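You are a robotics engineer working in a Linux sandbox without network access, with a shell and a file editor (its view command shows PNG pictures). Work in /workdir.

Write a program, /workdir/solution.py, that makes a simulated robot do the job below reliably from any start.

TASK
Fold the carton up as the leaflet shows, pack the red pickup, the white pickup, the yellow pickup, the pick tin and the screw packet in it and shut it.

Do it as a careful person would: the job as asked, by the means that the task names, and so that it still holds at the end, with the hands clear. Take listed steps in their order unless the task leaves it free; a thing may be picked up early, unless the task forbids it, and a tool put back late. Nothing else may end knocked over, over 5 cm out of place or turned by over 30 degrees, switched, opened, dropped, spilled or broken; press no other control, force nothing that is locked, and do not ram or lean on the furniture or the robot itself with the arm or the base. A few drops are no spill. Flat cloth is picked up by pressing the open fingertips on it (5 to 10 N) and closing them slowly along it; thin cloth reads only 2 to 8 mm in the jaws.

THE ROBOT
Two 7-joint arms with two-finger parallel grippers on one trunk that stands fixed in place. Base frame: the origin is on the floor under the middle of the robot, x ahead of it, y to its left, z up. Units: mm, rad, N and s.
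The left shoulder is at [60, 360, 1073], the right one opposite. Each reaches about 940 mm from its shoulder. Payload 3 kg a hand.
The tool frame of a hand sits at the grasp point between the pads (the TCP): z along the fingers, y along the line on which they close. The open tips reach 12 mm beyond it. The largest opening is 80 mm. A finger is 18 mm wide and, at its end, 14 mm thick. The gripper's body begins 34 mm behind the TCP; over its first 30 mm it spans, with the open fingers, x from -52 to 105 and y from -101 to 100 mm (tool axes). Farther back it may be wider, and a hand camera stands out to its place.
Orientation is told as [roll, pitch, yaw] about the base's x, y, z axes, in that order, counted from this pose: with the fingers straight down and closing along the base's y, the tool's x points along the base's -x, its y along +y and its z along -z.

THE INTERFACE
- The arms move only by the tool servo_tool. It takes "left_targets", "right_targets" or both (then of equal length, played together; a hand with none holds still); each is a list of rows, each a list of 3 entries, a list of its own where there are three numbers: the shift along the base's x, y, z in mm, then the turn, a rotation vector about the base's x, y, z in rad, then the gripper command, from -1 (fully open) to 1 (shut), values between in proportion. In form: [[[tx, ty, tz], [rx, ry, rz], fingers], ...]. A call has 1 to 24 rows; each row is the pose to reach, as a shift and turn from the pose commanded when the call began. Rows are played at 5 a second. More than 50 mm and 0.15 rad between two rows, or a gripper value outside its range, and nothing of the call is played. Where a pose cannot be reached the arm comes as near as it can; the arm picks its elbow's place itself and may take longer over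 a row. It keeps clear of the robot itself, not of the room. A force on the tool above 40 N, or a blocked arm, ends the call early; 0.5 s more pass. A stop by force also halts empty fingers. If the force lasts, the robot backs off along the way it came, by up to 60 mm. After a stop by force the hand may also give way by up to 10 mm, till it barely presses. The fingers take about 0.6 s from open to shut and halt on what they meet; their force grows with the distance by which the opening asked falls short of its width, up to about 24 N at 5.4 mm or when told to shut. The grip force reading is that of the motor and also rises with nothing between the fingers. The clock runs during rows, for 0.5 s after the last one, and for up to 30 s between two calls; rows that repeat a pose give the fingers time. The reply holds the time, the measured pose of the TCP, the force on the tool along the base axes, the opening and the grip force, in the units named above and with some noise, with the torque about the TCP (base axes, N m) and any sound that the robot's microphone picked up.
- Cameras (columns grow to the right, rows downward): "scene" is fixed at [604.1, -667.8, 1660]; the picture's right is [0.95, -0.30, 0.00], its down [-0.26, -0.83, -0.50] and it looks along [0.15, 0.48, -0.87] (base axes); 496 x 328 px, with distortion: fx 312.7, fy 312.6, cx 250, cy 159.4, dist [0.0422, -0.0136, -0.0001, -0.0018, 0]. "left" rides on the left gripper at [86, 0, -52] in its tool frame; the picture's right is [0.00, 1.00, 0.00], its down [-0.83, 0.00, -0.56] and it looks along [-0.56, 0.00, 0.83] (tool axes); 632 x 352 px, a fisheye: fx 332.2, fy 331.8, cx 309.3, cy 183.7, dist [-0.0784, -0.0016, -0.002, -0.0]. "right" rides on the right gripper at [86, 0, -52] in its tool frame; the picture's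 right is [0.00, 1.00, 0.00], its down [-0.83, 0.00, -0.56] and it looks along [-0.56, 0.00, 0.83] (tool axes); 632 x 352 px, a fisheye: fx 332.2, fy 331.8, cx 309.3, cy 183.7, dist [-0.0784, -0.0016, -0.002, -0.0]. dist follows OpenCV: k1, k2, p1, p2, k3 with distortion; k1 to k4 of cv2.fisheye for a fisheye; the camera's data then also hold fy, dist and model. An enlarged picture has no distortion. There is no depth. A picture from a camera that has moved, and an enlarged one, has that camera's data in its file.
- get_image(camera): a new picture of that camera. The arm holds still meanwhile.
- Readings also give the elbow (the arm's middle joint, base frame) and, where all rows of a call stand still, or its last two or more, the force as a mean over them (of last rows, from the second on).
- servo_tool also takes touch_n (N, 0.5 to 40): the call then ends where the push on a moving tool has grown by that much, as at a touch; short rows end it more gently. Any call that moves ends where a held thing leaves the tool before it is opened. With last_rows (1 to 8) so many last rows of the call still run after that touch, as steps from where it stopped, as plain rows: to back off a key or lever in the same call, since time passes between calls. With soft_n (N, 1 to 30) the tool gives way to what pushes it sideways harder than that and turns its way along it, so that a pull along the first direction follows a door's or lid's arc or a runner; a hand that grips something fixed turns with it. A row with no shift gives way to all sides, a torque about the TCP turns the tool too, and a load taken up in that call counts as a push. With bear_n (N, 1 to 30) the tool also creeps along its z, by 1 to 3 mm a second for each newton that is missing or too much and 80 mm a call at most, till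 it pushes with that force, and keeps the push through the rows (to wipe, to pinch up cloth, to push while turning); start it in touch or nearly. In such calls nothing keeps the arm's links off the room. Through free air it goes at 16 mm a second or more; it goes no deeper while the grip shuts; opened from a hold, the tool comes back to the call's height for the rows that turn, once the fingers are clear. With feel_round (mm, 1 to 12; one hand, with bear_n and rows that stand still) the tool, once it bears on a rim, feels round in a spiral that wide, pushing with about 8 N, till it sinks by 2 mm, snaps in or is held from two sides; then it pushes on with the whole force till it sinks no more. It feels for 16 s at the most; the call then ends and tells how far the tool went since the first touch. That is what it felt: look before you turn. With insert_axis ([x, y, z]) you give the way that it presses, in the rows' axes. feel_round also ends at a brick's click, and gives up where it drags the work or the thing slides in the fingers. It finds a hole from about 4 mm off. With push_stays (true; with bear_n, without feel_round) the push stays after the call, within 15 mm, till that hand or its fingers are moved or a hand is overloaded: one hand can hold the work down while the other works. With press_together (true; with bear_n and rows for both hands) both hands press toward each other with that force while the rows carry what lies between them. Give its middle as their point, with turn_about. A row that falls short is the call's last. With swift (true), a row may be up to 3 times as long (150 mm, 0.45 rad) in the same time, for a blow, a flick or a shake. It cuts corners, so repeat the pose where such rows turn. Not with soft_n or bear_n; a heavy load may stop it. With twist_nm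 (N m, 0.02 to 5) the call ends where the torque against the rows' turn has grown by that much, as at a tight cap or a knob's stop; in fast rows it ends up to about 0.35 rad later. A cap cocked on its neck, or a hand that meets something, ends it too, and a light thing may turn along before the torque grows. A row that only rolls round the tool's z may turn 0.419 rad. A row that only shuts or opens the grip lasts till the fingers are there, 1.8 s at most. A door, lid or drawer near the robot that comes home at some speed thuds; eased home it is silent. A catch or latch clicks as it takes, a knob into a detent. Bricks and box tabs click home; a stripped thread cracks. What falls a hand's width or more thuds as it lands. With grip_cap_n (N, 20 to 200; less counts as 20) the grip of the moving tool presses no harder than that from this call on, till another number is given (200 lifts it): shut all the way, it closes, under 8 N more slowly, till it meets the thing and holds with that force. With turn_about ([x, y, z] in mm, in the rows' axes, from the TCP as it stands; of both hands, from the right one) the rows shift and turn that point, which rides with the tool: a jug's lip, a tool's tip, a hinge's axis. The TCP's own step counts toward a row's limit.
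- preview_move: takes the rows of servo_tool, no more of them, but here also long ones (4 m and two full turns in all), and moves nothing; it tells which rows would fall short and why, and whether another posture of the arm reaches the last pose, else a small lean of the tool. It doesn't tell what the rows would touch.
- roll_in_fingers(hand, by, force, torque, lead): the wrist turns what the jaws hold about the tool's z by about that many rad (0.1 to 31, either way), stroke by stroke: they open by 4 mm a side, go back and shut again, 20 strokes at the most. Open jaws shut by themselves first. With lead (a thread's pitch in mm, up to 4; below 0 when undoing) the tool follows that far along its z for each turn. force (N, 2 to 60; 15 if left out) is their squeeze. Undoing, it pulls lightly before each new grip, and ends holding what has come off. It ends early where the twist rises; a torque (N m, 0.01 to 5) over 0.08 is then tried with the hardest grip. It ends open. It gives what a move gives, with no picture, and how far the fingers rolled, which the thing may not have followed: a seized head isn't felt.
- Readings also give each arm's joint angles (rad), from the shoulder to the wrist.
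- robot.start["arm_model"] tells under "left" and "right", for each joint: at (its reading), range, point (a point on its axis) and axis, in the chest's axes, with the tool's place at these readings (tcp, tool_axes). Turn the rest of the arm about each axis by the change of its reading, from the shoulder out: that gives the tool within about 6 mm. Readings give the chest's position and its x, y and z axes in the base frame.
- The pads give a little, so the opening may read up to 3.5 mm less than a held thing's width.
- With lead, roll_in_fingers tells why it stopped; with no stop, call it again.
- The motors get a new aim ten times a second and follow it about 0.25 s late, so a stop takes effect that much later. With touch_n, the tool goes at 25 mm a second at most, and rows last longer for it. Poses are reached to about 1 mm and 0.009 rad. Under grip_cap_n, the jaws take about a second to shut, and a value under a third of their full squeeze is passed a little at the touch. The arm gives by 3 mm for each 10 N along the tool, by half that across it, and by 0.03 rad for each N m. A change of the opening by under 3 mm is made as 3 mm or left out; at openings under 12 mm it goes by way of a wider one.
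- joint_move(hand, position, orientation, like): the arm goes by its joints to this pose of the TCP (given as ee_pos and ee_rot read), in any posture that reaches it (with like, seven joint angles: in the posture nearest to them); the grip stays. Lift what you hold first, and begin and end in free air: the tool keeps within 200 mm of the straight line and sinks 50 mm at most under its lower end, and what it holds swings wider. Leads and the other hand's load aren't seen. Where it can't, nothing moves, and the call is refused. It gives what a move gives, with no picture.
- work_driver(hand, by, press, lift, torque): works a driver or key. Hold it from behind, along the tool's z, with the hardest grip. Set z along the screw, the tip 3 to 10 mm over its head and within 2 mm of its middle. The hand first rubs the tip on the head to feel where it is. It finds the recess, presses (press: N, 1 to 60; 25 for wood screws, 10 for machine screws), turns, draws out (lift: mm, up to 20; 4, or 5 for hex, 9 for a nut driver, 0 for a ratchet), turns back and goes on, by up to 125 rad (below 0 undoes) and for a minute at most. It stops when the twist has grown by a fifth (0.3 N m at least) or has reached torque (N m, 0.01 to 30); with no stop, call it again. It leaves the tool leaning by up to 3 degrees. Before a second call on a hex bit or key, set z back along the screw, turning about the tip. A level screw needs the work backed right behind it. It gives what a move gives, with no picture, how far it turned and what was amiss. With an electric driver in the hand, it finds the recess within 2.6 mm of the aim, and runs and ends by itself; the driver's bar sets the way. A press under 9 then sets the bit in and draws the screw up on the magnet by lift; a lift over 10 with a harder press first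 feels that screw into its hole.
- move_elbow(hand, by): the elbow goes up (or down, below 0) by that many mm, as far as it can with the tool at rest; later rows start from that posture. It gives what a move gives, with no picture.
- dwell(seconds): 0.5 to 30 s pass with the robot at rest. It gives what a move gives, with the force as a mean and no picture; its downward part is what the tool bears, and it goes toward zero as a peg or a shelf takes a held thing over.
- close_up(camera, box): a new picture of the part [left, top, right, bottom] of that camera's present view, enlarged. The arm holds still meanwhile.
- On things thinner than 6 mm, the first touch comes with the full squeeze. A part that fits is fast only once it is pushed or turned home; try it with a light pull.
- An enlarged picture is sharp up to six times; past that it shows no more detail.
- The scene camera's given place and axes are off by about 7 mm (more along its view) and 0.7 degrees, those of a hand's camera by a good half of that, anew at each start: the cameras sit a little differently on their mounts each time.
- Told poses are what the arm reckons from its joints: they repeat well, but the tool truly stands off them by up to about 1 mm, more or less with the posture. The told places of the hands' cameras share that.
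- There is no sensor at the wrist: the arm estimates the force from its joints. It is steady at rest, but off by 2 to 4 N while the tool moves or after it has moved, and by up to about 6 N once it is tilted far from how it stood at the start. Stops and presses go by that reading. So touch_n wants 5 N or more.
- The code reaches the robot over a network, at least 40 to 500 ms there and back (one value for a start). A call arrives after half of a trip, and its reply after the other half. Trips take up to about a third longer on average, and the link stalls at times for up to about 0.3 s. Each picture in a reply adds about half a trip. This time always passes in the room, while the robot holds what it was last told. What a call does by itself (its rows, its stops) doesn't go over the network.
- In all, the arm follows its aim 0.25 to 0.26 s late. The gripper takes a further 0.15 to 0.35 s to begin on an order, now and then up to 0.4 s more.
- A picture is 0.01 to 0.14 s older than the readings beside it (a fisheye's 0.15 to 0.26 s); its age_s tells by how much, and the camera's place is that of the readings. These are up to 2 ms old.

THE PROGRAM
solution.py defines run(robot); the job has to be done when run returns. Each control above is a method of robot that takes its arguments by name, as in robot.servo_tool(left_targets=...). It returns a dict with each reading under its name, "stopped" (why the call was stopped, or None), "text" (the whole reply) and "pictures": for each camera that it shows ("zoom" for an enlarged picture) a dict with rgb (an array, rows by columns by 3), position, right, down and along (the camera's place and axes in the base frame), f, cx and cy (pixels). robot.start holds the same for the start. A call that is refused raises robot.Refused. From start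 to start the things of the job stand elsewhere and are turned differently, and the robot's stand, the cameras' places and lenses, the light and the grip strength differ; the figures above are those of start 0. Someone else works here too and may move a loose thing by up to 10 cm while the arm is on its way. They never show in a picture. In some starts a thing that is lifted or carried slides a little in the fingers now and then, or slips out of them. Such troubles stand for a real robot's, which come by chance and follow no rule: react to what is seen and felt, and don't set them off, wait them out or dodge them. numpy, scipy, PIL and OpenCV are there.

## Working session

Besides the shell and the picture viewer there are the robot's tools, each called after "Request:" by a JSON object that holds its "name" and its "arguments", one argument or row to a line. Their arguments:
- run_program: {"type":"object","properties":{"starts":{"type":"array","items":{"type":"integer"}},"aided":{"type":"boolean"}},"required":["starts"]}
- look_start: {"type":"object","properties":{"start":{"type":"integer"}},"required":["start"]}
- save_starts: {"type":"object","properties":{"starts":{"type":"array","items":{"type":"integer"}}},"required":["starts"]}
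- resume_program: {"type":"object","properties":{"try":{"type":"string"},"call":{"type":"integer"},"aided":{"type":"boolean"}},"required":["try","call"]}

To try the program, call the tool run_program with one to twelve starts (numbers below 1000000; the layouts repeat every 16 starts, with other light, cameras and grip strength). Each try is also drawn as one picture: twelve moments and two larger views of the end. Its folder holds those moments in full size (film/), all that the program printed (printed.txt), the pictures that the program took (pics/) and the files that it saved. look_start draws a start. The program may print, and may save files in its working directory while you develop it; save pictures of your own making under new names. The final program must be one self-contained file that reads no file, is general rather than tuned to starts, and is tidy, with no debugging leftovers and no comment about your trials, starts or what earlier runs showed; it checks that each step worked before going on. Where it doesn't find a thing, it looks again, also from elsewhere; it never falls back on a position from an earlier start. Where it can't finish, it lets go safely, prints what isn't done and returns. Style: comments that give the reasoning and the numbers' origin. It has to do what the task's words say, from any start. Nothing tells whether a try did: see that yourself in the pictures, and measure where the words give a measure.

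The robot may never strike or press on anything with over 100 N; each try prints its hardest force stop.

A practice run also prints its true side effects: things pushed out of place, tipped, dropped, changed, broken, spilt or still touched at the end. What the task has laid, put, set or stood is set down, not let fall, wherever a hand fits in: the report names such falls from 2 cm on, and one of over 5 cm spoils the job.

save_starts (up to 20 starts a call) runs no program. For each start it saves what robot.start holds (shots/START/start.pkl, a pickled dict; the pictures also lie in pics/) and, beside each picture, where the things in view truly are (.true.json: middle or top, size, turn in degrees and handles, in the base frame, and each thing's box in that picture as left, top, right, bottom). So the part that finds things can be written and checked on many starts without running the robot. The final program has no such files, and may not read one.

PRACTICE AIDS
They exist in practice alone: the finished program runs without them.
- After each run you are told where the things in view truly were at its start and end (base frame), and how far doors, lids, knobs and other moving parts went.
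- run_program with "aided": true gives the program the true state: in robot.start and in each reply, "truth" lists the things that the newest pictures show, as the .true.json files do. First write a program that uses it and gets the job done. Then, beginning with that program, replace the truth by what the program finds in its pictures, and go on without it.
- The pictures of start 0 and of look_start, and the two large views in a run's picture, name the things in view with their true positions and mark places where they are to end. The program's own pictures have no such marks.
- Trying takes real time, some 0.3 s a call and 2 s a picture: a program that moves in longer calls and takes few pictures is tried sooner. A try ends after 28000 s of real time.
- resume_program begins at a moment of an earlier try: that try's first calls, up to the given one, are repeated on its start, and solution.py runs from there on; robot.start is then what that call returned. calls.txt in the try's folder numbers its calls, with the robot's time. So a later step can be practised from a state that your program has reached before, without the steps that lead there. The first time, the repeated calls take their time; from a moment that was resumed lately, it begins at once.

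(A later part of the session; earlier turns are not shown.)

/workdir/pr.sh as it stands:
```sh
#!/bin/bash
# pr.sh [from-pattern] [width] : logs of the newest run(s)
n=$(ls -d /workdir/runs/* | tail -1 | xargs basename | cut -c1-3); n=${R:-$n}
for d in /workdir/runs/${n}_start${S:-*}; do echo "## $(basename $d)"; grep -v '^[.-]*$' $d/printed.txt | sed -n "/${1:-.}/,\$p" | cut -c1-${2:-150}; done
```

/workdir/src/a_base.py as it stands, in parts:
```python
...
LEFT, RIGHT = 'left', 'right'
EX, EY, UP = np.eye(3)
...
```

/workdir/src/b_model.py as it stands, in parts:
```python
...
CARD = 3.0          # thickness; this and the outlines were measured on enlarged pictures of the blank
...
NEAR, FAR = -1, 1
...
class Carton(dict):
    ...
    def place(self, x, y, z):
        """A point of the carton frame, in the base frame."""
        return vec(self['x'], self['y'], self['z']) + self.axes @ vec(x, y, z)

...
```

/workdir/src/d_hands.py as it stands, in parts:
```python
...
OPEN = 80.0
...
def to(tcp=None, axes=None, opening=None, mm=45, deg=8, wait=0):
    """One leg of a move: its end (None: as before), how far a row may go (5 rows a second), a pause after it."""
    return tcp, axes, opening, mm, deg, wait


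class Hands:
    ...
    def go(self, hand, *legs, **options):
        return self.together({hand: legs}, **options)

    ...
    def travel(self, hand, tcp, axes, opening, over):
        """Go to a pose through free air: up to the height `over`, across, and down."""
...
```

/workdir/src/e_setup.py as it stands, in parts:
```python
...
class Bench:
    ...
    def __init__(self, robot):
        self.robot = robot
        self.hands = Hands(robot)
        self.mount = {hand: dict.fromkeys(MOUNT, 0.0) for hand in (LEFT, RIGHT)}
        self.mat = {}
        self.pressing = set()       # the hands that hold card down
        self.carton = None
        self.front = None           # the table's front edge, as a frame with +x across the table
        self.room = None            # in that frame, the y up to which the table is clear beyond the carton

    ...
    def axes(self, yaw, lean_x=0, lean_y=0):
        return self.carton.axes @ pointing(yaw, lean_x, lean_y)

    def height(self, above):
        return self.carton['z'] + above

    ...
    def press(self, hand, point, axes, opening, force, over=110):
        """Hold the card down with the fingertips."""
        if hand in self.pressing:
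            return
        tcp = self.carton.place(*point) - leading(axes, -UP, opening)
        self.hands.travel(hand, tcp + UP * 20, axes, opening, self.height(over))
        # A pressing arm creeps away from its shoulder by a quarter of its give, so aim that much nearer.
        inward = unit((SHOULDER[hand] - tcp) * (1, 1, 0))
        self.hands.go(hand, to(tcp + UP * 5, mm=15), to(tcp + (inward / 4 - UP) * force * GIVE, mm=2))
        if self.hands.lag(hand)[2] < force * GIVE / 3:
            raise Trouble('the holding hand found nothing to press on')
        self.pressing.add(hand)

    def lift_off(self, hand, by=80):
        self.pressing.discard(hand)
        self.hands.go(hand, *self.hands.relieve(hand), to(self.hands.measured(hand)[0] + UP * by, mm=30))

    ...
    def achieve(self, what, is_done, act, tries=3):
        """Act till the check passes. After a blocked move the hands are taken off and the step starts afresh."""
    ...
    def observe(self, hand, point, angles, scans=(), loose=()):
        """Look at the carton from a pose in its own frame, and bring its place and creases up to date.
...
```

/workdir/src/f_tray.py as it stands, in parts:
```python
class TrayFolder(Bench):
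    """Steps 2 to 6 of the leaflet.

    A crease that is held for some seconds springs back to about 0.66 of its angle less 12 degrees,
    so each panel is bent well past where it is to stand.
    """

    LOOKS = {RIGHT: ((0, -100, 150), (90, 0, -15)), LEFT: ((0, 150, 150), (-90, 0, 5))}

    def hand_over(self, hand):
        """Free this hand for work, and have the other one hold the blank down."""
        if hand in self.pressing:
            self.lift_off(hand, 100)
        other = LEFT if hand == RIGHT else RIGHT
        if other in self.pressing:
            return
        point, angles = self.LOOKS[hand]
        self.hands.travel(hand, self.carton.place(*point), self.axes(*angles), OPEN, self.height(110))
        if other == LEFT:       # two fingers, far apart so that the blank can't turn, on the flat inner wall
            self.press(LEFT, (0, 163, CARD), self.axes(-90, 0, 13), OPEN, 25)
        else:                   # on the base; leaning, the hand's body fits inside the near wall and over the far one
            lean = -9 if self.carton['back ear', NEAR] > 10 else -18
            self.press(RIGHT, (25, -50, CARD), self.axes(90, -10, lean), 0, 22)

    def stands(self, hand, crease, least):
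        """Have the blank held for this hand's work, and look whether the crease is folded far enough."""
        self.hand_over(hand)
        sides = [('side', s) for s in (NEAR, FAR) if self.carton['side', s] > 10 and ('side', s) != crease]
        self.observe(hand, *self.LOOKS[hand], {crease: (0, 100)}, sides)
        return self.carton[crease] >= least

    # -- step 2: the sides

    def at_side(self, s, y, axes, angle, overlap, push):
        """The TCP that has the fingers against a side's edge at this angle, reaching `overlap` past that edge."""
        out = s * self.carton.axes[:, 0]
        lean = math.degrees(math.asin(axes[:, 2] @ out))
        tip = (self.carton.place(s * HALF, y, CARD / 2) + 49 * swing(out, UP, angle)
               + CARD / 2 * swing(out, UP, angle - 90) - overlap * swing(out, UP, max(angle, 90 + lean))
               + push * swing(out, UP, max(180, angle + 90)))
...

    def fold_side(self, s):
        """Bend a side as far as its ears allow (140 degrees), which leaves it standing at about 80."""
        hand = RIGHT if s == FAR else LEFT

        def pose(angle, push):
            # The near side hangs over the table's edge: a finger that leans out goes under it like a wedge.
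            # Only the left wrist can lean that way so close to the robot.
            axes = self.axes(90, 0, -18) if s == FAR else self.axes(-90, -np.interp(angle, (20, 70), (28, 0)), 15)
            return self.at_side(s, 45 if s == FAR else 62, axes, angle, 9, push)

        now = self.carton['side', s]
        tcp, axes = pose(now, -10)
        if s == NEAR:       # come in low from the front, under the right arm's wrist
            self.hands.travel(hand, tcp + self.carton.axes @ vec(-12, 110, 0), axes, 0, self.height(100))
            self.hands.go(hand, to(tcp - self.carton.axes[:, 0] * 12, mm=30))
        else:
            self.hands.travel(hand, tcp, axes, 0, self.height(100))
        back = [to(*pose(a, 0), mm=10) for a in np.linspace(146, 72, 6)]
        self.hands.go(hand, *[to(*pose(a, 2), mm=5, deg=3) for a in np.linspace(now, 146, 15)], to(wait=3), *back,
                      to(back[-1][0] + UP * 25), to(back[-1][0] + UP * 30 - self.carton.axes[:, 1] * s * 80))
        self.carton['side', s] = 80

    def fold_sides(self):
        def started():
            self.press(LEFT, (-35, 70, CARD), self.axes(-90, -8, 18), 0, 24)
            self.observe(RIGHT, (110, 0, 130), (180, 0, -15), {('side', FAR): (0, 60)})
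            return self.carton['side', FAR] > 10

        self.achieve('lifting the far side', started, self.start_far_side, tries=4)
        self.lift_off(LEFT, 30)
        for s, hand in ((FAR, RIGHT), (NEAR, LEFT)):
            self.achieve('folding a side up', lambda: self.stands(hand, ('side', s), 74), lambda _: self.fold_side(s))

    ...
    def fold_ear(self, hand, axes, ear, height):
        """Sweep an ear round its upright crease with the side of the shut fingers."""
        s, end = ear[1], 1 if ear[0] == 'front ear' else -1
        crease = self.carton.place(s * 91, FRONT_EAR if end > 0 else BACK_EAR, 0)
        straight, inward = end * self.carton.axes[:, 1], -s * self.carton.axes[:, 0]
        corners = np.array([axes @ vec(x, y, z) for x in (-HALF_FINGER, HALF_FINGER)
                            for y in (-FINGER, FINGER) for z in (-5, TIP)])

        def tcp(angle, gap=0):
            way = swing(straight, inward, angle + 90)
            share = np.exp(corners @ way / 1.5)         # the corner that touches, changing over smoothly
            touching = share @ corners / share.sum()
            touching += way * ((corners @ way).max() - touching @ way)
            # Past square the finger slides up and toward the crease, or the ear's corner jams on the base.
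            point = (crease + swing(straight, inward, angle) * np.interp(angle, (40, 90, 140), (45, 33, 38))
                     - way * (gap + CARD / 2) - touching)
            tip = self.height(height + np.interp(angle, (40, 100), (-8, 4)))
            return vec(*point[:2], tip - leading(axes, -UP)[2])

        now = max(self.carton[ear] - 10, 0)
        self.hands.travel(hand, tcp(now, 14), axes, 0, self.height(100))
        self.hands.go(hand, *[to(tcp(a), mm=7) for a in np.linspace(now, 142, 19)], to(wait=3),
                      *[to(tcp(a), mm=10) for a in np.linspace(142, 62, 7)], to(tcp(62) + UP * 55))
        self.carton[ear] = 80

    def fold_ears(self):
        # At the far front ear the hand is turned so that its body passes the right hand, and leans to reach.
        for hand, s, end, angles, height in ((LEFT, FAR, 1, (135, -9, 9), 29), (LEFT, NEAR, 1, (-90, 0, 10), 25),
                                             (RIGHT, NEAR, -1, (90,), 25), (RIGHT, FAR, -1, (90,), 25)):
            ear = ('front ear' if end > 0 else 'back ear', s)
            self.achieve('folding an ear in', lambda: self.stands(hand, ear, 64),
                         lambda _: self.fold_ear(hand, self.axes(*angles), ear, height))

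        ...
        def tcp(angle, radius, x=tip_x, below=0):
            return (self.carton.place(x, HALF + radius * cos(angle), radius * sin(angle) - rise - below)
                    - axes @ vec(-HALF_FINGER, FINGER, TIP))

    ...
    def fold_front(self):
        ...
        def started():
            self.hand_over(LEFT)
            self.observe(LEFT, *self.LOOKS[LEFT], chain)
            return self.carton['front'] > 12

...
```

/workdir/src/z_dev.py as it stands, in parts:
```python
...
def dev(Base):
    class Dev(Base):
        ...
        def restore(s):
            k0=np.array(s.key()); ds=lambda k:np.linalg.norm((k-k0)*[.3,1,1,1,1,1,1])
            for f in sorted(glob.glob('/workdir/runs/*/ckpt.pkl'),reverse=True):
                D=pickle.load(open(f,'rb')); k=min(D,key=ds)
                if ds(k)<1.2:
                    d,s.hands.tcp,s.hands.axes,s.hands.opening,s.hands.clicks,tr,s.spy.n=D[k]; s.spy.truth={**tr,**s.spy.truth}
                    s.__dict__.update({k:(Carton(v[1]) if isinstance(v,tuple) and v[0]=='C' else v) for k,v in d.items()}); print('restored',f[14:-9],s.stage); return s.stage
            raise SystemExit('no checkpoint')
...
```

Request:
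{"name": "resume_program", "arguments": {
  "try": "061_start15",
  "call": 45,
  "aided": true
}}

```text
start 15: the program ran to its end; ended at 249 s after 63 calls; force stops 1, the hardest at 44 N; side effects: none; picture: runs/064_start15/film.png
truly, at the start (base frame, mm): carton middle [699.0, -320.0, 741.0], turned 163.0 degrees; red pickup middle [829.0, 22.0, 758.0], turned -86.0 degrees; carton inside top [699.0, -321.0, 743.0], turned 163.0 degrees; white pickup middle [771.0, 15.0, 758.0], turned -95.0 degrees; yellow pickup middle [713.0, 7.0, 758.0], turned -88.0 degrees; pick tin middle [640.0, 54.0, 757.0], turned -80.0 degrees; screw packet middle [639.0, -26.0, 757.0], turned -96.0 degrees; grey t-shirt middle [715.0, 306.0, 781.0], its own corners (two of the hem, then the upper outer ends) [[579.0, 350.0, 742.0], [715.0, 324.0, 741.0], [629.0, 229.0, 743.0], [645.0, 384.0, 741.0]], the middle of its top edge [854.0, 297.0, 749.0], 13% lying open; packing board middle [724.0, 13.0, 744.0], turned -90.0 degrees; carton right back ear middle [560.0, -393.0, 741.0], turned to 0.0 degrees (shut 90.0, open 0.0); carton right side middle [593.0, -287.0, 741.0], turned to 0.0 degrees (shut 90.0, open 0.0); carton right lid wing middle [538.0, -501.0, 741.0], turned to 0.0 degrees (shut 90.0, open 0.0); carton right front ear middle [626.0, -179.0, 741.0], turned to -0.0 degrees (shut 90.0, open 0.0); carton back wall middle [666.0, -426.0, 741.0], turned to -0.0 degrees (shut 90.0, open 0.0); carton inner wall middle [748.0, -160.0, 741.0], turned to 0.0 degrees (shut 90.0, open 0.0); carton lid middle [635.0, -527.0, 741.0], turned to -0.0 degrees (shut 90.0, open 0.0)
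truly, at the end (base frame, mm): carton middle [660.0, -351.0, 741.0], turned 143.0 degrees; carton inside top [659.0, -353.0, 743.0], turned 143.0 degrees; white pickup middle [771.0, 15.0, 758.0], turned -95.0 degrees; yellow pickup middle [713.0, 7.0, 758.0], turned -88.0 degrees; pick tin middle [640.0, 54.0, 757.0], turned -80.0 degrees; screw packet middle [639.0, -26.0, 757.0], turned -96.0 degrees; carton left side middle [733.0, -407.0, 766.0], turned to 78.2 degrees (shut 90.0, open 0.0); carton right side middle [579.0, -291.0, 762.0], turned to 54.5 degrees (shut 90.0, open 0.0); carton back wall middle [593.0, -440.0, 742.0], turned to 0.0 degrees (shut 90.0, open 0.0); carton left back ear middle [666.0, -495.0, 765.0], turned to -0.7 degrees (shut 90.0, open 0.0); carton front wall middle [727.0, -263.0, 742.0], turned to 0.1 degrees (shut 90.0, open 0.0); carton left front ear middle [801.0, -317.0, 765.0], turned to -0.8 degrees (shut 90.0, open 0.0); carton right back ear middle [513.0, -379.0, 761.0], turned to -0.0 degrees (shut 90.0, open 0.0); carton wall top middle [743.0, -240.0, 742.0], turned to -0.5 degrees (shut 90.0, open 0.0); carton right front ear middle [647.0, -201.0, 761.0], turned to 0.0 degrees (shut 90.0, open 0.0); carton inner wall middle [760.0, -218.0, 742.0], turned to 0.5 degrees (shut 90.0, open 0.0)
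truly, parts that move: carton right back ear turns from 90 (shut) to 0 (open) degrees: 0 at the start, 0 to 0 on the way, -0 at the end; carton right side turns from 90 (shut) to 0 (open) degrees: 0 at the start, 0 to 89.8 on the way, 54.5 at the end; carton right lid wing turns from 90 (shut) to 0 (open) degrees: 0 at the start, 0 to 0 on the way, 0 at the end; carton right front ear turns from 90 (shut) to 0 (open) degrees: -0 at the start, -0 to -0 on the way, 0 at the end; carton back wall turns from 90 (shut) to 0 (open) degrees: -0 at the start, -0.5 to 1.1 on the way, 0 at the end; carton inner wall turns from 90 (shut) to 0 (open) degrees: 0 at the start, 0 to 0.6 on the way, 0.5 at the end; carton lid turns from 90 (shut) to 0 (open) degrees: -0 at the start, -0.1 to -0 on the way, -0 at the end; carton front wall turns from 90 (shut) to 0 (open) degrees: -0 at the start, -0.1 to 0.5 on the way, 0.1 at the end
-1.32] R[-0.09 0.46 0.07 2.13 0.62 0.38 -1.92]
TROUBLE folding a side up (a pose was out of reach)
-----------------------------------------------------------------------------------------------------------------------------------------------------------------------------------------------------------------------------------------------------------------------------------------------------------------------------------------------------------------------------------------------------------------------------------------------------------------------------------------------------------------------------------------------------------------------------------------------------------------------------------------------------------------------------------------------------------------------------------------------------------------------------------------------------------------------------------------------------------------------------------------------------------------------------------------------------------------------------------------------------------------------------------------------------------------------------------------------------------------------------------------------------------------------------------------------------------------------------------------------------------------------------------------------------------------------------------------------------------------------------------------------------------------------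-------------------------------------------------------------------------------------------------------------------------------------------------------------------------------------------------------------------------------------------------------------------------------------------------------------------------------------------------------------------------------------------------------------------------------------------------------------------------------------------------------------------------------------------------------------------------------------------------------------------------------------------------------------------------------------------------------------------------------------------------------------------------------------------------------------------------------------------------------------------------------------------------------------------------------------------------------------------------------------------------------------------------------------------------------------------------
```

```bash
cd /workdir; ./pr.sh . 200
```

```text
## 064_start15
restored 062_start15 fold_sides
== fold_sides call 45 t94
  see50 r q0.74 592 -284 -1.4 err -1.0 0.8 -0.4 Sf1/-0
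  see56 r q0.74 589 -285 -1.7 err -0.9 0.3 -0.7 Sf25/25
  see63 r q0.92 590 -285 -1.7 err 0.0 0.4 -0.7 Sf25/25
  see70 r q0.91 590 -285 -1.6 err 1.4 0.0 -0.6 Sf81/79
  see77 l q0.93 590 -285 -1.9 err 0.8 -0.2 -0.9 Sn-2/-0 Sf80/79
   STOP stopped in row 14 (left hand): the force on the tool passed its limit at 44 N (the readings are from after the
  see89 l q0.84 633 -306 -13.4 err -0.0 0.2 -0.4 Sn58/54 Sf81/79
   NOTE left hand short: row 16 (row 16: the arm would meet the other arm; short by 5.0 mm and 0.0 rad) L[1.04 0.99 -0.27 1.32 0.63 0.78 -1.33] R[-0.15 0.62 0.20 2.16 0.75 0.24 -2.23]
   near 92 11 wrist wrist
  see100 l q0.89 645 -323 -22.2 err 0.1 0.4 -0.2 Sn55/54 Sf80/78
   NOTE left hand short: row 5 (row 5: the arm is stretched; short by 31.0 mm and 0.035 rad) L[0.78 1.30 -0.31 0.50 0.44 1.34 -1.36] R[-0.14 0.67 0.16 2.07 0.74 0.22 -2.06]
   NOTE left hand short: row 10 (row 10: the arm is stretched; short by 20.0 mm and 0.0 rad) L[0.72 1.23 -0.18 0.42 0.30 1.46 -1.32] R[-0.09 0.46 0.07 2.13 0.62 0.38 -1.92]
TROUBLE folding a side up (a pose was out of reach)
```

```bash
cd /workdir; python - <<'E'
s=open('src/f_tray.py').read()
a=s.index("    def fold_side(self, s):"); b=s.index("    def fold_sides(")
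s=s[:a]+'''    def fold_side(self, s):
        """Bend a side as far as its ears allow (140 degrees), which leaves it standing at about 80."""
        def pose(angle, push):
            # The near side hangs over the table's edge, and a finger that leans out wedges under it a little.
            # The wrist can't lean more than this so close to the robot.
            flat = np.interp(angle, (10, 45), (1, 0)) if s == NEAR else 0
            return self.at_side(s, 45, self.axes(90, -11 * flat, -18), angle, 9 + 4 * flat, push + 3 * flat)

        now = self.carton['side', s]
        self.hands.travel(RIGHT, *pose(now, -13), 0, self.height(100))
        back = [to(*pose(a, 0), mm=10) for a in np.linspace(146, 72, 6)]
        self.hands.go(RIGHT, *[to(*pose(a, 2), mm=4, deg=3) for a in np.linspace(now, 146, 15)], to(wait=3), *back,
                      to(back[-1][0] + UP * 50 + self.carton.axes[:, 0] * s * 5))
        self.carton['side', s] = 80

'''+s[b:]
s=s.replace("""        for s, hand in ((FAR, RIGHT), (NEAR, LEFT)):
            self.achieve('folding a side up', lambda: self.stands(hand, ('side', s), 74)""","""        for s in (FAR, NEAR):
            self.achieve('folding a side up', lambda: self.stands(RIGHT, ('side', s), 74)""")
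s=s.replace("""            lean = -9 if self.carton['back ear', NEAR] > 10 else -18
            self.press(RIGHT, (25, -50, CARD), self.axes(90, -10, lean), 0, 22)""","""            self.press(RIGHT, (25, -50, CARD), self.axes(90, -10, -9), 0, 22)""")
s=s.replace("""((LEFT, FAR, 1, (135, -9, 9), 29), (LEFT, NEAR, 1, (-90, 0, 10), 25),
                                             (RIGHT, NEAR, -1, (90,), 25), (RIGHT, FAR, -1, (90,), 25))""","""((RIGHT, NEAR, -1, (90,), 25), (RIGHT, FAR, -1, (90,), 25),
                                             (LEFT, FAR, 1, (135, -9, 9), 29), (LEFT, NEAR, 1, (-90, 0, 10), 25))""")
open('src/f_tray.py','w').write(s)
E
./mk TrayFolder "survey lay_blank calibrate_left fold_sides fold_ears fold_front end"; CL=-99 ./dr TrayFolder "lay_blank calibrate_left fold_sides fold_ears fold_front" "699 -320 -17 -72" "721 -164 -7 70"
```

```text
dry 94 calls 283 s [62, -286, 0]
dry 88 calls 262 s [62, -164, 0]
```

Request:
{"name": "resume_program", "arguments": {
  "try": "061_start15",
  "call": 45,
  "aided": true
}}

```text
start 15: the program ran to its end; ended at 312 s after 91 calls; force stops 0; side effects: px box is still touched; picture: runs/065_start15/film.png
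truly, at the start (base frame, mm): carton middle [699.0, -320.0, 741.0], turned 163.0 degrees; red pickup middle [829.0, 22.0, 758.0], turned -86.0 degrees; carton inside top [699.0, -321.0, 743.0], turned 163.0 degrees; white pickup middle [771.0, 15.0, 758.0], turned -95.0 degrees; yellow pickup middle [713.0, 7.0, 758.0], turned -88.0 degrees; pick tin middle [640.0, 54.0, 757.0], turned -80.0 degrees; screw packet middle [639.0, -26.0, 757.0], turned -96.0 degrees; grey t-shirt middle [715.0, 306.0, 781.0], its own corners (two of the hem, then the upper outer ends) [[579.0, 350.0, 742.0], [715.0, 324.0, 741.0], [629.0, 229.0, 743.0], [645.0, 384.0, 741.0]], the middle of its top edge [854.0, 297.0, 749.0], 13% lying open; packing board middle [724.0, 13.0, 744.0], turned -90.0 degrees; carton right back ear middle [560.0, -393.0, 741.0], turned to 0.0 degrees (shut 90.0, open 0.0); carton right side middle [593.0, -287.0, 741.0], turned to 0.0 degrees (shut 90.0, open 0.0); carton right lid wing middle [538.0, -501.0, 741.0], turned to 0.0 degrees (shut 90.0, open 0.0); carton right front ear middle [626.0, -179.0, 741.0], turned to -0.0 degrees (shut 90.0, open 0.0); carton back wall middle [666.0, -426.0, 741.0], turned to -0.0 degrees (shut 90.0, open 0.0); carton inner wall middle [748.0, -160.0, 741.0], turned to 0.0 degrees (shut 90.0, open 0.0); carton lid middle [635.0, -527.0, 741.0], turned to -0.0 degrees (shut 90.0, open 0.0)
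truly, at the end (base frame, mm): carton middle [583.0, -316.0, 741.0], turned -179.0 degrees; red pickup middle [829.0, 22.0, 758.0], turned -86.0 degrees; carton inside top [583.0, -318.0, 743.0], turned -179.0 degrees; white pickup middle [771.0, 15.0, 758.0], turned -95.0 degrees; yellow pickup middle [713.0, 7.0, 758.0], turned -88.0 degrees; screw packet middle [639.0, -26.0, 757.0], turned -96.0 degrees; carton left side middle [675.0, -314.0, 766.0], turned to 77.8 degrees (shut 90.0, open 0.0); carton left back ear middle [650.0, -403.0, 771.0], turned to 79.1 degrees (shut 90.0, open 0.0); carton back wall middle [586.0, -428.0, 741.0], turned to 0.1 degrees (shut 90.0, open 0.0); carton right back ear middle [517.0, -405.0, 773.0], turned to 82.8 degrees (shut 90.0, open 0.0); carton left front ear middle [652.0, -211.0, 770.0], turned to 45.7 degrees (shut 90.0, open 0.0); carton right side middle [489.0, -319.0, 765.0], turned to 72.8 degrees (shut 90.0, open 0.0); carton front wall middle [580.0, -205.0, 742.0], turned to 0.0 degrees (shut 90.0, open 0.0); carton inner wall middle [579.0, -150.0, 742.0], turned to 0.3 degrees (shut 90.0, open 0.0); carton wall top middle [580.0, -177.0, 742.0], turned to -0.3 degrees (shut 90.0, open 0.0); carton right front ear middle [486.0, -206.0, 765.0], turned to -0.8 degrees (shut 90.0, open 0.0)
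truly, parts that move: carton right back ear turns from 90 (shut) to 0 (open) degrees: 0 at the start, -6.6 to 142 on the way, 82.8 at the end; carton right side turns from 90 (shut) to 0 (open) degrees: 0 at the start, 0 to 139.4 on the way, 72.8 at the end; carton right lid wing turns from 90 (shut) to 0 (open) degrees: 0 at the start, 0 to 0 on the way, -0 at the end; carton right front ear turns from 90 (shut) to 0 (open) degrees: -0 at the start, -6.5 to -0 on the way, -0.8 at the end; carton back wall turns from 90 (shut) to 0 (open) degrees: -0 at the start, -0.7 to 0.1 on the way, 0.1 at the end; carton inner wall turns from 90 (shut) to 0 (open) degrees: 0 at the start, 0 to 2.7 on the way, 0.3 at the end; carton lid turns from 90 (shut) to 0 (open) degrees: -0 at the start, -0.1 to -0 on the way, -0.1 at the end; carton front wall turns from 90 (shut) to 0 (open) degrees: -0 at the start, -3.3 to 0.1 on the way, 0 at the end
0.7 err 0.2 -0.4 -0.3 FEf45/46 Sn75/73 Sf79/78
TROUBLE folding an ear in (a pose was out of reach)
-------------------------------------------------------------------------------------------------------------------------------------------------------------------------------------------------------------------------------------------------------------------------------------------------------------------------------------------------------------------------------------------------------------------------------------------------------------------------------------------------------------------------------------------------------------------------------------------------------------------------------------------------------------------------------------------------------------------------------------------------------------------------------------------------------------------------------------------------------------------------------------------------------------------------------------------------------------------------------------------------------------------------------------------------------------------------------------------------------------------------------------------------------------------------------------------------------------------------------------------------------------------------------------------------------------------------------------------------------------------------------------------------------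-----------------------------------------------------------------------------------------------------------------------------------------------------------------------------------------------------------------------------------------------------------------------------------------------------------------------------------------------------------------------------------------------------------------------------------------------------------------------------------------------------------------------------------------------------------------------------------------------------------------------------------------------------------------------------------------------------------------------------------------------------------------------------------------------------------------------------------------------------------------------------------------------------------------------------------------------------------------------------------------------------------------------------------------------------------------------------------------
```

```bash
cd /workdir; ./pr.sh . 200
```

```text
## 065_start15
restored 064_start15 fold_sides
== fold_sides call 45 t94
  see50 r q0.74 592 -284 -1.4 err -1.0 0.8 -0.4 Sf1/-0
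  see56 r q0.75 589 -285 -1.9 err -1.0 -0.0 -0.9 Sf24/25
  see63 r q0.93 590 -285 -1.8 err 0.1 0.2 -0.8 Sf25/25
  see70 r q0.95 590 -285 -1.9 err 1.1 0.9 0.1 Sf81/79
  see73 r q0.95 590 -285 -1.9 err 1.0 0.9 0.1 Sn-0/0 Sf80/79
   wound 74 ['right'] L[0.45 0.96 0.31 1.54 -0.13 0.54 -0.88] R[0.20 0.48 0.20 2.45 2.18 0.14 -3.35]
   wound 75 [] L[0.45 0.96 0.31 1.54 -0.13 0.53 -0.87] R[0.12 0.31 0.20 2.56 0.94 0.29 -2.13]
  see80 r q0.93 594 -285 -0.9 err 0.2 0.5 0.1 Sn81/79 Sf80/79
== fold_ears call 80 t184
  see83 r q0.94 594 -285 -0.9 err 0.4 0.8 0.1 BEn1/-1 Sn80/79 Sf80/79
  see90 r q0.91 601 -281 0.8 err 1.0 -1.4 -0.2 BEn81/83 Sn74/73 Sf81/79
  see93 r q0.93 601 -281 0.7 err 1.1 -1.2 -0.3 BEf-0/-1 Sn73/73 Sf80/79
  see100 r q0.95 601 -281 0.6 err 0.5 -1.1 -0.4 BEf78/79 Sn74/73 Sf75/74
  see107 l q0.81 600 -280 0.5 err 0.8 -0.1 -0.5 FEf-1/-1 Sn76/73 Sf75/74
   NOTE left hand short: row 17 (row 17: the arm would meet the other arm; short by 7.0 mm and 0.0 rad) L[0.40 1.20 0.54 1.09 -0.66 0.78 -2.91] R[0.01 0.63 0.08 2.16 0.53 0.19 -2.02]
   near 109 2 wrist wrist
   near 111 5 wrist wrist
  see117 l q0.79 590 -299 0.6 err 0.5 -0.2 -0.4 FEf45/46 Sn76/73 Sf79/79
   NOTE left hand short: row 15 (row 15: the arm would meet the other arm; short by 4.0 mm and 0.105 rad) L[0.37 1.02 0.50 1.22 -0.53 0.85 -2.36] R[0.02 0.63 0.08 2.16 0.53 0.18 -2.02]
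  see126 l q0.71 590 -299 0.6 err 0.2 -0.3 -0.4 FEf45/46 Sn74/73 Sf79/79
   NOTE left hand short: row 11 (row 11: the arm would meet the other arm; short by 4.0 mm and 0.0 rad) L[0.42 1.21 0.54 1.07 -0.68 0.79 -2.88] R[-0.05 0.61 0.11 2.20 0.51 0.17 -2.05]
   near 128 4 wrist wrist
   near 130 5 wrist wrist
  see136 l q0.80 583 -316 0.7 err 0.2 -0.4 -0.3 FEf45/46 Sn75/73 Sf79/78
TROUBLE folding an ear in (a pose was out of reach)
```

```bash
cd /workdir; python - <<'E'
s=open('src/f_tray.py').read()
a=s.index("    LOOKS ="); b=s.index("    # -- step 2")
s=s[:a]+'''    LOOKS = {RIGHT: ((0, -100, 150), (90, 0, -15)), LEFT: ((0, 150, 150), (-90, 0, 5))}

    # Ways to hold the blank down: hand, point, tool angles, opening. Two fingers far apart keep it from turning.
    ON_INNER_WALL = LEFT, (0, 163, CARD), (-90, 0, 13), OPEN
    ON_BACK_WALL = RIGHT, (0, -124, CARD), (90, 0, -15), OPEN
    ON_BASE = RIGHT, (25, -50, CARD), (90, -10, -9), 0      # leaning, its body fits inside one side and over the other

    def look_held(self, hold, scans):
        """Have the blank held down in this way, and look at it with the hand that is free to work."""
        holder, point, angles, opening = hold
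        hand = LEFT if holder == RIGHT else RIGHT
        if self.pressing.get(holder) != point:
            for busy in list(self.pressing):
                self.lift_off(busy, 100)
            self.hands.travel(hand, self.carton.place(*self.LOOKS[hand][0]), self.axes(*self.LOOKS[hand][1]), OPEN,
                              self.height(110))
            self.press(holder, point, self.axes(*angles), opening, 25)
        sides = [('side', s) for s in (NEAR, FAR) if self.carton['side', s] > 10]
        self.observe(hand, *self.LOOKS[hand], scans, [side for side in sides if side not in scans])

    def stands(self, hold, crease, least):
        self.look_held(hold, {crease: (0, 100)})
        return self.carton[crease] >= least

'''+s[b:]
s=s.replace("self.stands(RIGHT, ('side', s), 74), lambda _: self.fold_side(s))","self.stands(self.ON_INNER_WALL, ('side', s), 74),\n                         lambda _: self.fold_side(s))")
s=s.replace("        self.lift_off(LEFT, 30)\n        for s in (FAR, NEAR):","        for s in (FAR, NEAR):")
s=s.replace("""            self.achieve('folding an ear in', lambda: self.stands(hand, ear, 64),""","""            hold = self.ON_BACK_WALL if hand == LEFT else self.ON_INNER_WALL
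            self.achieve('folding an ear in', lambda: self.stands(hold, ear, 62),""")
s=s.replace("""            self.hand_over(LEFT)
            self.observe(LEFT, *self.LOOKS[LEFT], chain)
""","""            self.look_held(self.ON_BASE, chain)
""")
s=s.replace("(135, -9, 9)","(135, -3, 15)")
s=s.replace("""        self.hands.go(hand, *[to(tcp(a), mm=7) for a in np.linspace(now, 142, 19)], to(wait=3),
                      *[to(tcp(a), mm=10) for a in np.linspace(142, 62, 7)], to(tcp(62) + UP * 55))
        self.carton[ear] = 80""","""        most = 140 if end > 0 else 130      # a back ear is pinched square later; more here would bend the side out
        self.hands.go(hand, *[to(tcp(a), mm=7) for a in np.linspace(now, most, 19)], to(wait=3),
                      *[to(tcp(a), mm=10) for a in np.linspace(most, 56, 7)], to(tcp(56) + UP * 55))
        self.carton[ear] = 76""")
open('src/f_tray.py','w').write(s)
s=open('src/e_setup.py').read()
s=s.replace("self.pressing = set()       # the hands that hold card down","self.pressing = {}          # the hands that hold card down, and at which point")
s=s.replace("self.pressing.add(hand)","self.pressing[hand] = point").replace("self.pressing.discard(hand)","self.pressing.pop(hand, None)")
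open('src/e_setup.py','w').write(s)
s=open('src/z_dev.py').read()
s=s.replace("print('restored'","s.pressing=s.pressing if isinstance(s.pressing,dict) else {h:(0,163,CARD) for h in s.pressing}; print('restored'")
open('src/z_dev.py','w').write(s)
E
./mk TrayFolder "survey lay_blank calibrate_left fold_sides fold_ears fold_front end"; CL=0 ./dr TrayFolder "lay_blank calibrate_left fold_sides fold_ears fold_front" "699 -320 -17 -72" "721 -164 -7 70"
```

```text
  fold_front/roll_front clear (-11, 'box', 'wrist') L[ 582. -187.  848.] R[ 625. -329.  744.]
  fold_front/roll_front/lift_off clear (-62, 'wrist', 'wrist') L[ 581. -249.  812.] R[ 625. -329.  764.]
dry 98 calls 291 s [62, -286, 0]
  fold_ears/fold_ear/travel limit left q7 [716. -31. 840.] [-225.   -3.   15.] [ 0.4  0.9  0.1  1.4  0.2  0.7 -3.6]
  fold_ears/fold_ear limit left q7 [709. -31. 777.] [-225.   -3.   15.] [ 0.4  1.   0.1  1.4  0.2  0.6 -3.6]
  stands/look_held/travel limit left q7 [655. -38. 850.] [-225.   -3.   15.] [ 0.5  0.7  0.1  1.7  0.2  0.6 -3.6]
  fold_front/roll_front clear (-24, 'wrist', 'wrist') L[ 581. -127.  812.] R[ 625. -208.  744.]
  fold_front/roll_front/lift_off clear (-24, 'wrist', 'wrist') L[ 581. -127.  812.] R[ 625. -208.  764.]
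dry 92 calls 270 s [62, -164, 0]
```

Request:
{"name": "resume_program", "arguments": {
  "try": "065_start15",
  "call": 80,
  "aided": true
}}

```text
start 15: the program ran to its end; ended at 329 s after 60 calls; force stops 0; side effects: px box is still touched; px box inner is still touched; picture: runs/066_start15/film.png
truly, at the start (base frame, mm): carton middle [699.0, -320.0, 741.0], turned 163.0 degrees; red pickup middle [829.0, 22.0, 758.0], turned -86.0 degrees; carton inside top [699.0, -321.0, 743.0], turned 163.0 degrees; white pickup middle [771.0, 15.0, 758.0], turned -95.0 degrees; yellow pickup middle [713.0, 7.0, 758.0], turned -88.0 degrees; pick tin middle [640.0, 54.0, 757.0], turned -80.0 degrees; screw packet middle [639.0, -26.0, 757.0], turned -96.0 degrees; grey t-shirt middle [715.0, 306.0, 781.0], its own corners (two of the hem, then the upper outer ends) [[579.0, 350.0, 742.0], [715.0, 324.0, 741.0], [629.0, 229.0, 743.0], [645.0, 384.0, 741.0]], the middle of its top edge [854.0, 297.0, 749.0], 13% lying open; packing board middle [724.0, 13.0, 744.0], turned -90.0 degrees; carton right back ear middle [560.0, -393.0, 741.0], turned to 0.0 degrees (shut 90.0, open 0.0); carton right side middle [593.0, -287.0, 741.0], turned to 0.0 degrees (shut 90.0, open 0.0); carton right lid wing middle [538.0, -501.0, 741.0], turned to 0.0 degrees (shut 90.0, open 0.0); carton right front ear middle [626.0, -179.0, 741.0], turned to -0.0 degrees (shut 90.0, open 0.0); carton back wall middle [666.0, -426.0, 741.0], turned to -0.0 degrees (shut 90.0, open 0.0); carton inner wall middle [748.0, -160.0, 741.0], turned to 0.0 degrees (shut 90.0, open 0.0); carton lid middle [635.0, -527.0, 741.0], turned to -0.0 degrees (shut 90.0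, open 0.0)
truly, at the end (base frame, mm): carton middle [594.0, -286.0, 741.0], turned 179.0 degrees; red pickup middle [829.0, 22.0, 758.0], turned -86.0 degrees; carton inside top [594.0, -288.0, 743.0], turned 179.0 degrees; white pickup middle [771.0, 15.0, 758.0], turned -95.0 degrees; yellow pickup middle [713.0, 7.0, 758.0], turned -88.0 degrees; screw packet middle [639.0, -26.0, 757.0], turned -96.0 degrees; carton inner wall middle [595.0, -179.0, 818.0], turned to 5.0 degrees (shut 90.0, open 0.0); carton wall top middle [595.0, -183.0, 791.0], turned to 5.9 degrees (shut 90.0, open 0.0); carton left back ear middle [662.0, -378.0, 773.0], turned to 74.8 degrees (shut 90.0, open 0.0); carton left side middle [688.0, -288.0, 765.0], turned to 70.3 degrees (shut 90.0, open 0.0); carton back wall middle [592.0, -398.0, 741.0], turned to 0.2 degrees (shut 90.0, open 0.0); carton front wall middle [595.0, -192.0, 765.0], turned to 70.9 degrees (shut 90.0, open 0.0); carton right front ear middle [529.0, -199.0, 773.0], turned to 83.2 degrees (shut 90.0, open 0.0); carton left front ear middle [662.0, -200.0, 774.0], turned to 82.0 degrees (shut 90.0, open 0.0); carton right back ear middle [525.0, -376.0, 772.0], turned to 75.2 degrees (shut 90.0, open 0.0); carton right side middle [500.0, -285.0, 765.0], turned to 74.1 degrees (shut 90.0, open 0.0)
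truly, parts that move: carton right back ear turns from 90 (shut) to 0 (open) degrees: 0 at the start, -6.6 to 133.9 on the way, 75.2 at the end; carton right side turns from 90 (shut) to 0 (open) degrees: 0 at the start, 0 to 139.4 on the way, 74.1 at the end; carton right lid wing turns from 90 (shut) to 0 (open) degrees: 0 at the start, 0 to 0 on the way, -0 at the end; carton right front ear turns from 90 (shut) to 0 (open) degrees: -0 at the start, -6.5 to 136.6 on the way, 83.2 at the end; carton back wall turns from 90 (shut) to 0 (open) degrees: -0 at the start, -0.7 to 0.2 on the way, 0.2 at the end; carton inner wall turns from 90 (shut) to 0 (open) degrees: 0 at the start, 0 to 5 on the way, 5 at the end; carton lid turns from 90 (shut) to 0 (open) degrees: -0 at the start, -0 to 0.4 on the way, 0 at the end; carton front wall turns from 90 (shut) to 0 (open) degrees: -0 at the start, -3.3 to 70.9 on the way, 70.9 at the end
0.14 1.60 -0.21 0.52 -0.68] R[0.02 0.62 0.08 2.19 0.57 0.16 -2.03]
TROUBLE a pose was out of reach
------------------------------------------------------------------------------------------------------------------------------------------------------------------------------------------------------------------------------------------------------------------------------------------------------------------------------------------------------------------------------------------------------------------------------------------------------------------------------------------------------------------------------------------------------------------------------------------------------------------------------------------------------------------------------------------------------------------------------------------------------------------------------------------------------------------------------------------------------------------------------------------------------------------------------------------------------------------------------------------------------------------------------------------------------------------------------------------------------------------------------------------------------------------------------------------------------------------------------------------------------------------------------------------------------------------------------------------------------------------------------------------------------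------------------------------------------------------------------------------------------------------------------------------------------------------------------------------------------------------------------------------------------------------------------------------------------------------------------------------------------------------------------------------------------------------------------------------------------------------------------------------------------------------------------------------------------------------------------------------------------------------------------------------------------------------------------------------------------------------------------------------------------------------------------------------------------------------------------------------------------------------------------------------------------------------------------------------------------------------------------------------------------------------------------------------------------------------------------------------------------
```

```bash
cd /workdir; ./pr.sh . 200
```

```text
## 066_start15
restored 065_start15 fold_ears
== fold_ears call 80 t185
  see83 r q0.92 594 -287 -0.9 err 0.2 -0.6 0.1 BEn2/-1 Sn80/79 Sf80/79
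  see90 r q0.92 594 -287 -1.0 err 0.2 -0.6 0.0 BEn74/75 Sn76/74 Sf80/79
  see93 r q0.92 594 -287 -1.0 err 1.4 -0.7 0.0 BEf0/-1 Sn75/74 Sf81/79
  see100 r q0.96 594 -286 -1.1 err 0.9 -0.4 -0.1 BEf73/75 Sn75/74 Sf76/75
  see107 l q0.87 594 -285 -1.1 err 0.9 -0.3 -0.1 FEf-1/-1 Sn76/74 Sf76/75
  see114 l q0.96 594 -285 -1.0 err 1.0 0.5 -0.0 FEf76/76 Sn77/74 Sf72/70
  see117 l q0.94 594 -285 -1.0 err 1.0 0.5 -0.0 FEn1/-1 Sn77/74 Sf72/70
  see124 l q0.91 594 -286 -1.0 err 0.9 0.4 -0.0 FEn77/77 Sn77/76 Sf72/70
== fold_front call 124 t285
  see131 l q0.81 595 -286 -1.1 err 1.5 0.0 -0.1 FR1/0 TO-2/-0 IN-2/0 Sn76/76 Sf73/70
  see138 l q0.82 595 -286 -1.2 err 0.7 0.2 -0.2 FR25/28 TO6/1 IN-0/1 Sn75/75 Sf73/70
   NOTE left hand short: row 21 (row 21: the arm would meet the other arm; short by 4.0 mm and 0.0 rad) L[0.65 0.78 0.14 1.60 -0.21 0.52 -0.68] R[0.02 0.62 0.08 2.19 0.57 0.16 -2.03]
TROUBLE a pose was out of reach
```

```bash
cd /workdir; tail -25 runs/040_start15/solution.py | cut -c1-220; grep -v '^$' runs/040_start15/printed.txt | cut -c1-170 | head -40; grep -n "hold(b,Rt" runs/03[5-9]*/solution.py | cut -c1-200 | tail -8
```

```text
    c,C,W=frame(b); X=-C[:,0]; D=C@Rz(180)
    hold(b,L,W(35,-262,3),D@ori(-90,-8,18),0,22,60)
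    b.go(Rt,W(-125,-220,110),D@ori(135,0,-10),1); b.go(Rt,R=D@ori(180,0,-15))
    c,C,W=frame(b)
    lift(b,Rt,W(-82,-254,0),X,40,D@ori(180,0,-15),62,9)
    free(b,L,30)
    b.go(Rt,W(-125,-180,110),D@ori(90,0,-4),1)
    hold(b,L,W(0,-290,3),D@ori(-90,0,14),80,22)
    for sg,n in((-1,'right'),(1,'left')):
        b.go(Rt,W(sg*115,-196,110),D@ori(90,0,-4),1); b.look(Rt)
        c,C,W=frame(b)
        over(b,Rt,W(sg*82,-200,0),sg*C[:,0],40,D@ori(90,0,-4),b.truth[f'carton {n} lid wing']['now'],F)
def flap(b,F=140):
    c,C,W=frame(b); D=C@Rz(180); u=-C[:,1]
    free(b,L,70); b.go(L,W(0,-350,90),D@ori(-90),1)
    hold(b,Rt,W(0,-175,3),D@ori(90,0,-3),80,22,60)
    c,C,W=frame(b)
    lift(b,L,W(25,-298,0),u,42,D@ori(-90),62,8)
    b.look(L)
    over(b,L,W(25,-298,0),u,42,D@ori(-90,-4,12),b.truth['carton lid flap']['now'],F)
    free(b,Rt,70)
SC=pickle.load(open('/workdir/shots/15/start.pkl','rb'))['pictures']['scene']
def run(robot):
    b=Bot(robot); SHOW[:]=['FW','WT','IW','RS','LS','RFE']
    roll(b)
state from 035_start15
curl l e[0.0 -1.0 0.3] F[3 2 2] w40 FW=91 IW=5 LS=74 RFE=95 RS=76 WT=24 | 630 -293 741 y175 t0
77 l e[-0.0 -1.5 3.8] F[3 2 6] w40 FW=92 IW=10 LS=75 RFE=100 RS=76 WT=33 | 630 -293 741 y175 t0
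66 l e[0.2 -2.4 5.4] F[3 1 9] w40 FW=92 IW=13 LS=77 RFE=103 RS=78 WT=43 | 630 -293 741 y175 t0
57 l e[-0.2 -2.7 5.8] F[2 -0 9] w40 FW=88 IW=13 LS=81 RFE=102 RS=81 WT=62 | 630 -293 741 y175 t0
49 l e[-0.1 -3.3 8.6] F[2 -1 12] w40 FW=87 IW=13 LS=84 RFE=103 RS=84 WT=72 | 630 -293 741 y175 t0
[ 0.92189247  8.81689216 -1.5532311 ]
slide l e[1.6 1.1 3.6] F[2 8 6] w40 FW=91 IW=12 LS=86 RFE=108 RS=86 WT=73 | 630 -293 741 y175 t0
alone l e[0.7 -1.1 3.0] F[3 2 5] w40 FW=91 IW=11 LS=86 RFE=107 RS=86 WT=75 | 629 -294 741 y175 t0
pivot l e[1.1 -2.0 2.5] F[6 -0 5] w40 FW=91 IW=11 LS=86 RFE=106 RS=87 WT=77 | 629 -295 741 y175 t0
43 l e[1.1 -1.9 7.8] F[0 4 11] w39 FW=91 IW=12 LS=86 RFE=105 RS=89 WT=83 | 629 -295 741 y175 t0
35 l e[1.5 -2.3 13.4] F[-2 8 22] w39 FW=91 IW=21 LS=86 RFE=105 RS=90 WT=80 | 629 -295 741 y175 t0
28 l e[1.5 -2.8 6.9] F[4 0 6] w33 FW=90 IW=35 LS=86 RFE=92 RS=90 WT=94 | 629 -295 741 y176 t0
22 l e[0.6 -2.9 4.3] F[-0 -0 8] w29 FW=90 IW=43 LS=86 RFE=90 RS=90 WT=98 | 629 -293 741 y175 t0
   stopped: stopped in row 3 (left hand): the held thing left the tool; the commanded pose is now the measured one
14 l e[0.0 0.0 0.0] F[1 1 2] w29 FW=90 IW=50 LS=86 RFE=90 RS=90 WT=98 | 629 -293 741 y175 t0
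shut l e[1.0 -3.8 9.2] F[-2 -3 14] w20 FW=89 IW=69 LS=86 RFE=90 RS=89 WT=92 | 630 -292 741 y175 t0
roll -7 l e[1.3 -2.8 8.1] F[0 -2 11] w17 FW=89 IW=84 LS=86 RFE=90 RS=89 WT=82 | 630 -292 741 y175 t0
roll 5 l e[1.6 -1.7 6.7] F[-1 0 13] w9 FW=90 IW=105 LS=86 RFE=90 RS=89 WT=75 | 630 -295 742 y175 t0
   note: ['heard: click, click']
press l e[2.2 -2.1 19.6] F[-6 8 33] w9 FW=90 IW=100 LS=86 RFE=90 RS=89 WT=80 | 630 -295 742 y175 t0
ease l e[3.0 -2.5 19.3] F[1 0 1] w13 FW=90 IW=99 LS=86 RFE=90 RS=89 WT=80 | 631 -295 742 y175 t0
press -7 l e[1.4 -3.5 14.3] F[-1 3 22] w13 FW=90 IW=91 LS=86 RFE=90 RS=89 WT=88 | 631 -295 741 y175 t0
open l e[0.9 0.5 0.0] F[2 0 -1] w40 FW=89 IW=91 LS=86 RFE=90 RS=89 WT=88 | 631 -293 742 y175 t0
runs/035_start15/solution.py:295:    hold(b,Rt,W(0,-175,3),D@ori(90,0,-3),80,22,60)
runs/036_start15/solution.py:295:    hold(b,Rt,W(0,-175,3),D@ori(90,0,-3),80,22,60)
runs/037_start15/solution.py:295:    hold(b,Rt,W(0,-175,3),D@ori(90,0,-3),80,22,60)
runs/038_start15/solution.py:298:    hold(b,Rt,W(0,-175,3),D@ori(90,0,-3),80,22,60)
runs/039_start15/solution.py:298:    hold(b,Rt,W(0,-175,3),D@ori(90,0,-3),80,22,60)
```

```bash
cd /workdir; for r in 033 034 035; do echo $r; sed -n '/^def run/,$p' runs/${r}_start15/solution.py | cut -c1-200; done; grep -n -i "hold" runs/035_start15/printed.txt | cut -c1-150
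```

```text
033
def run(robot):
    b=Bot(robot); b.sync(L); SHOW[:]=['FW','WT','IW','RS','LS']
    chain_lift(b); roll(b)
034
def run(robot):
    b=Bot(robot); SHOW[:]=['FW','WT','IW','RS','LS']; h=L
    c,C,W=frame(b); R=C@ori(0,-4)
    b.go(h,b.p[h],R,v=4)
    p=W(-45,80,9)-corner(R,-UP,50)*A(0,0,1)
    b.go(h,p,R,v=3); s2(b,h,'low')
    b.play({h:[(p,R,1),(p,),(p,),(p,),(p,)]}); s2(b,h,'shut'); print(b.last['text'][-300:])
    for a in (6,-6,0):
        b.go(h,p,rv(C[:,0]*math.radians(a))@R,w=.03); s2(b,h,f'roll {a}')
    b.look(Rt)
    b.go(h,p,g=G(40)); s2(b,h,'open')
035
def run(robot):
    b=Bot(robot); b.sync(L); SHOW[:]=['FW','WT','IW']
    chain_lift(b); roll(b)
    b.go(L,A(600,20,920)); SHOW[:]=['RLW','LLW','LF','L','BW']
    turn(b,180,(627,-354)); b.look(Rt); b.look('scene')
```

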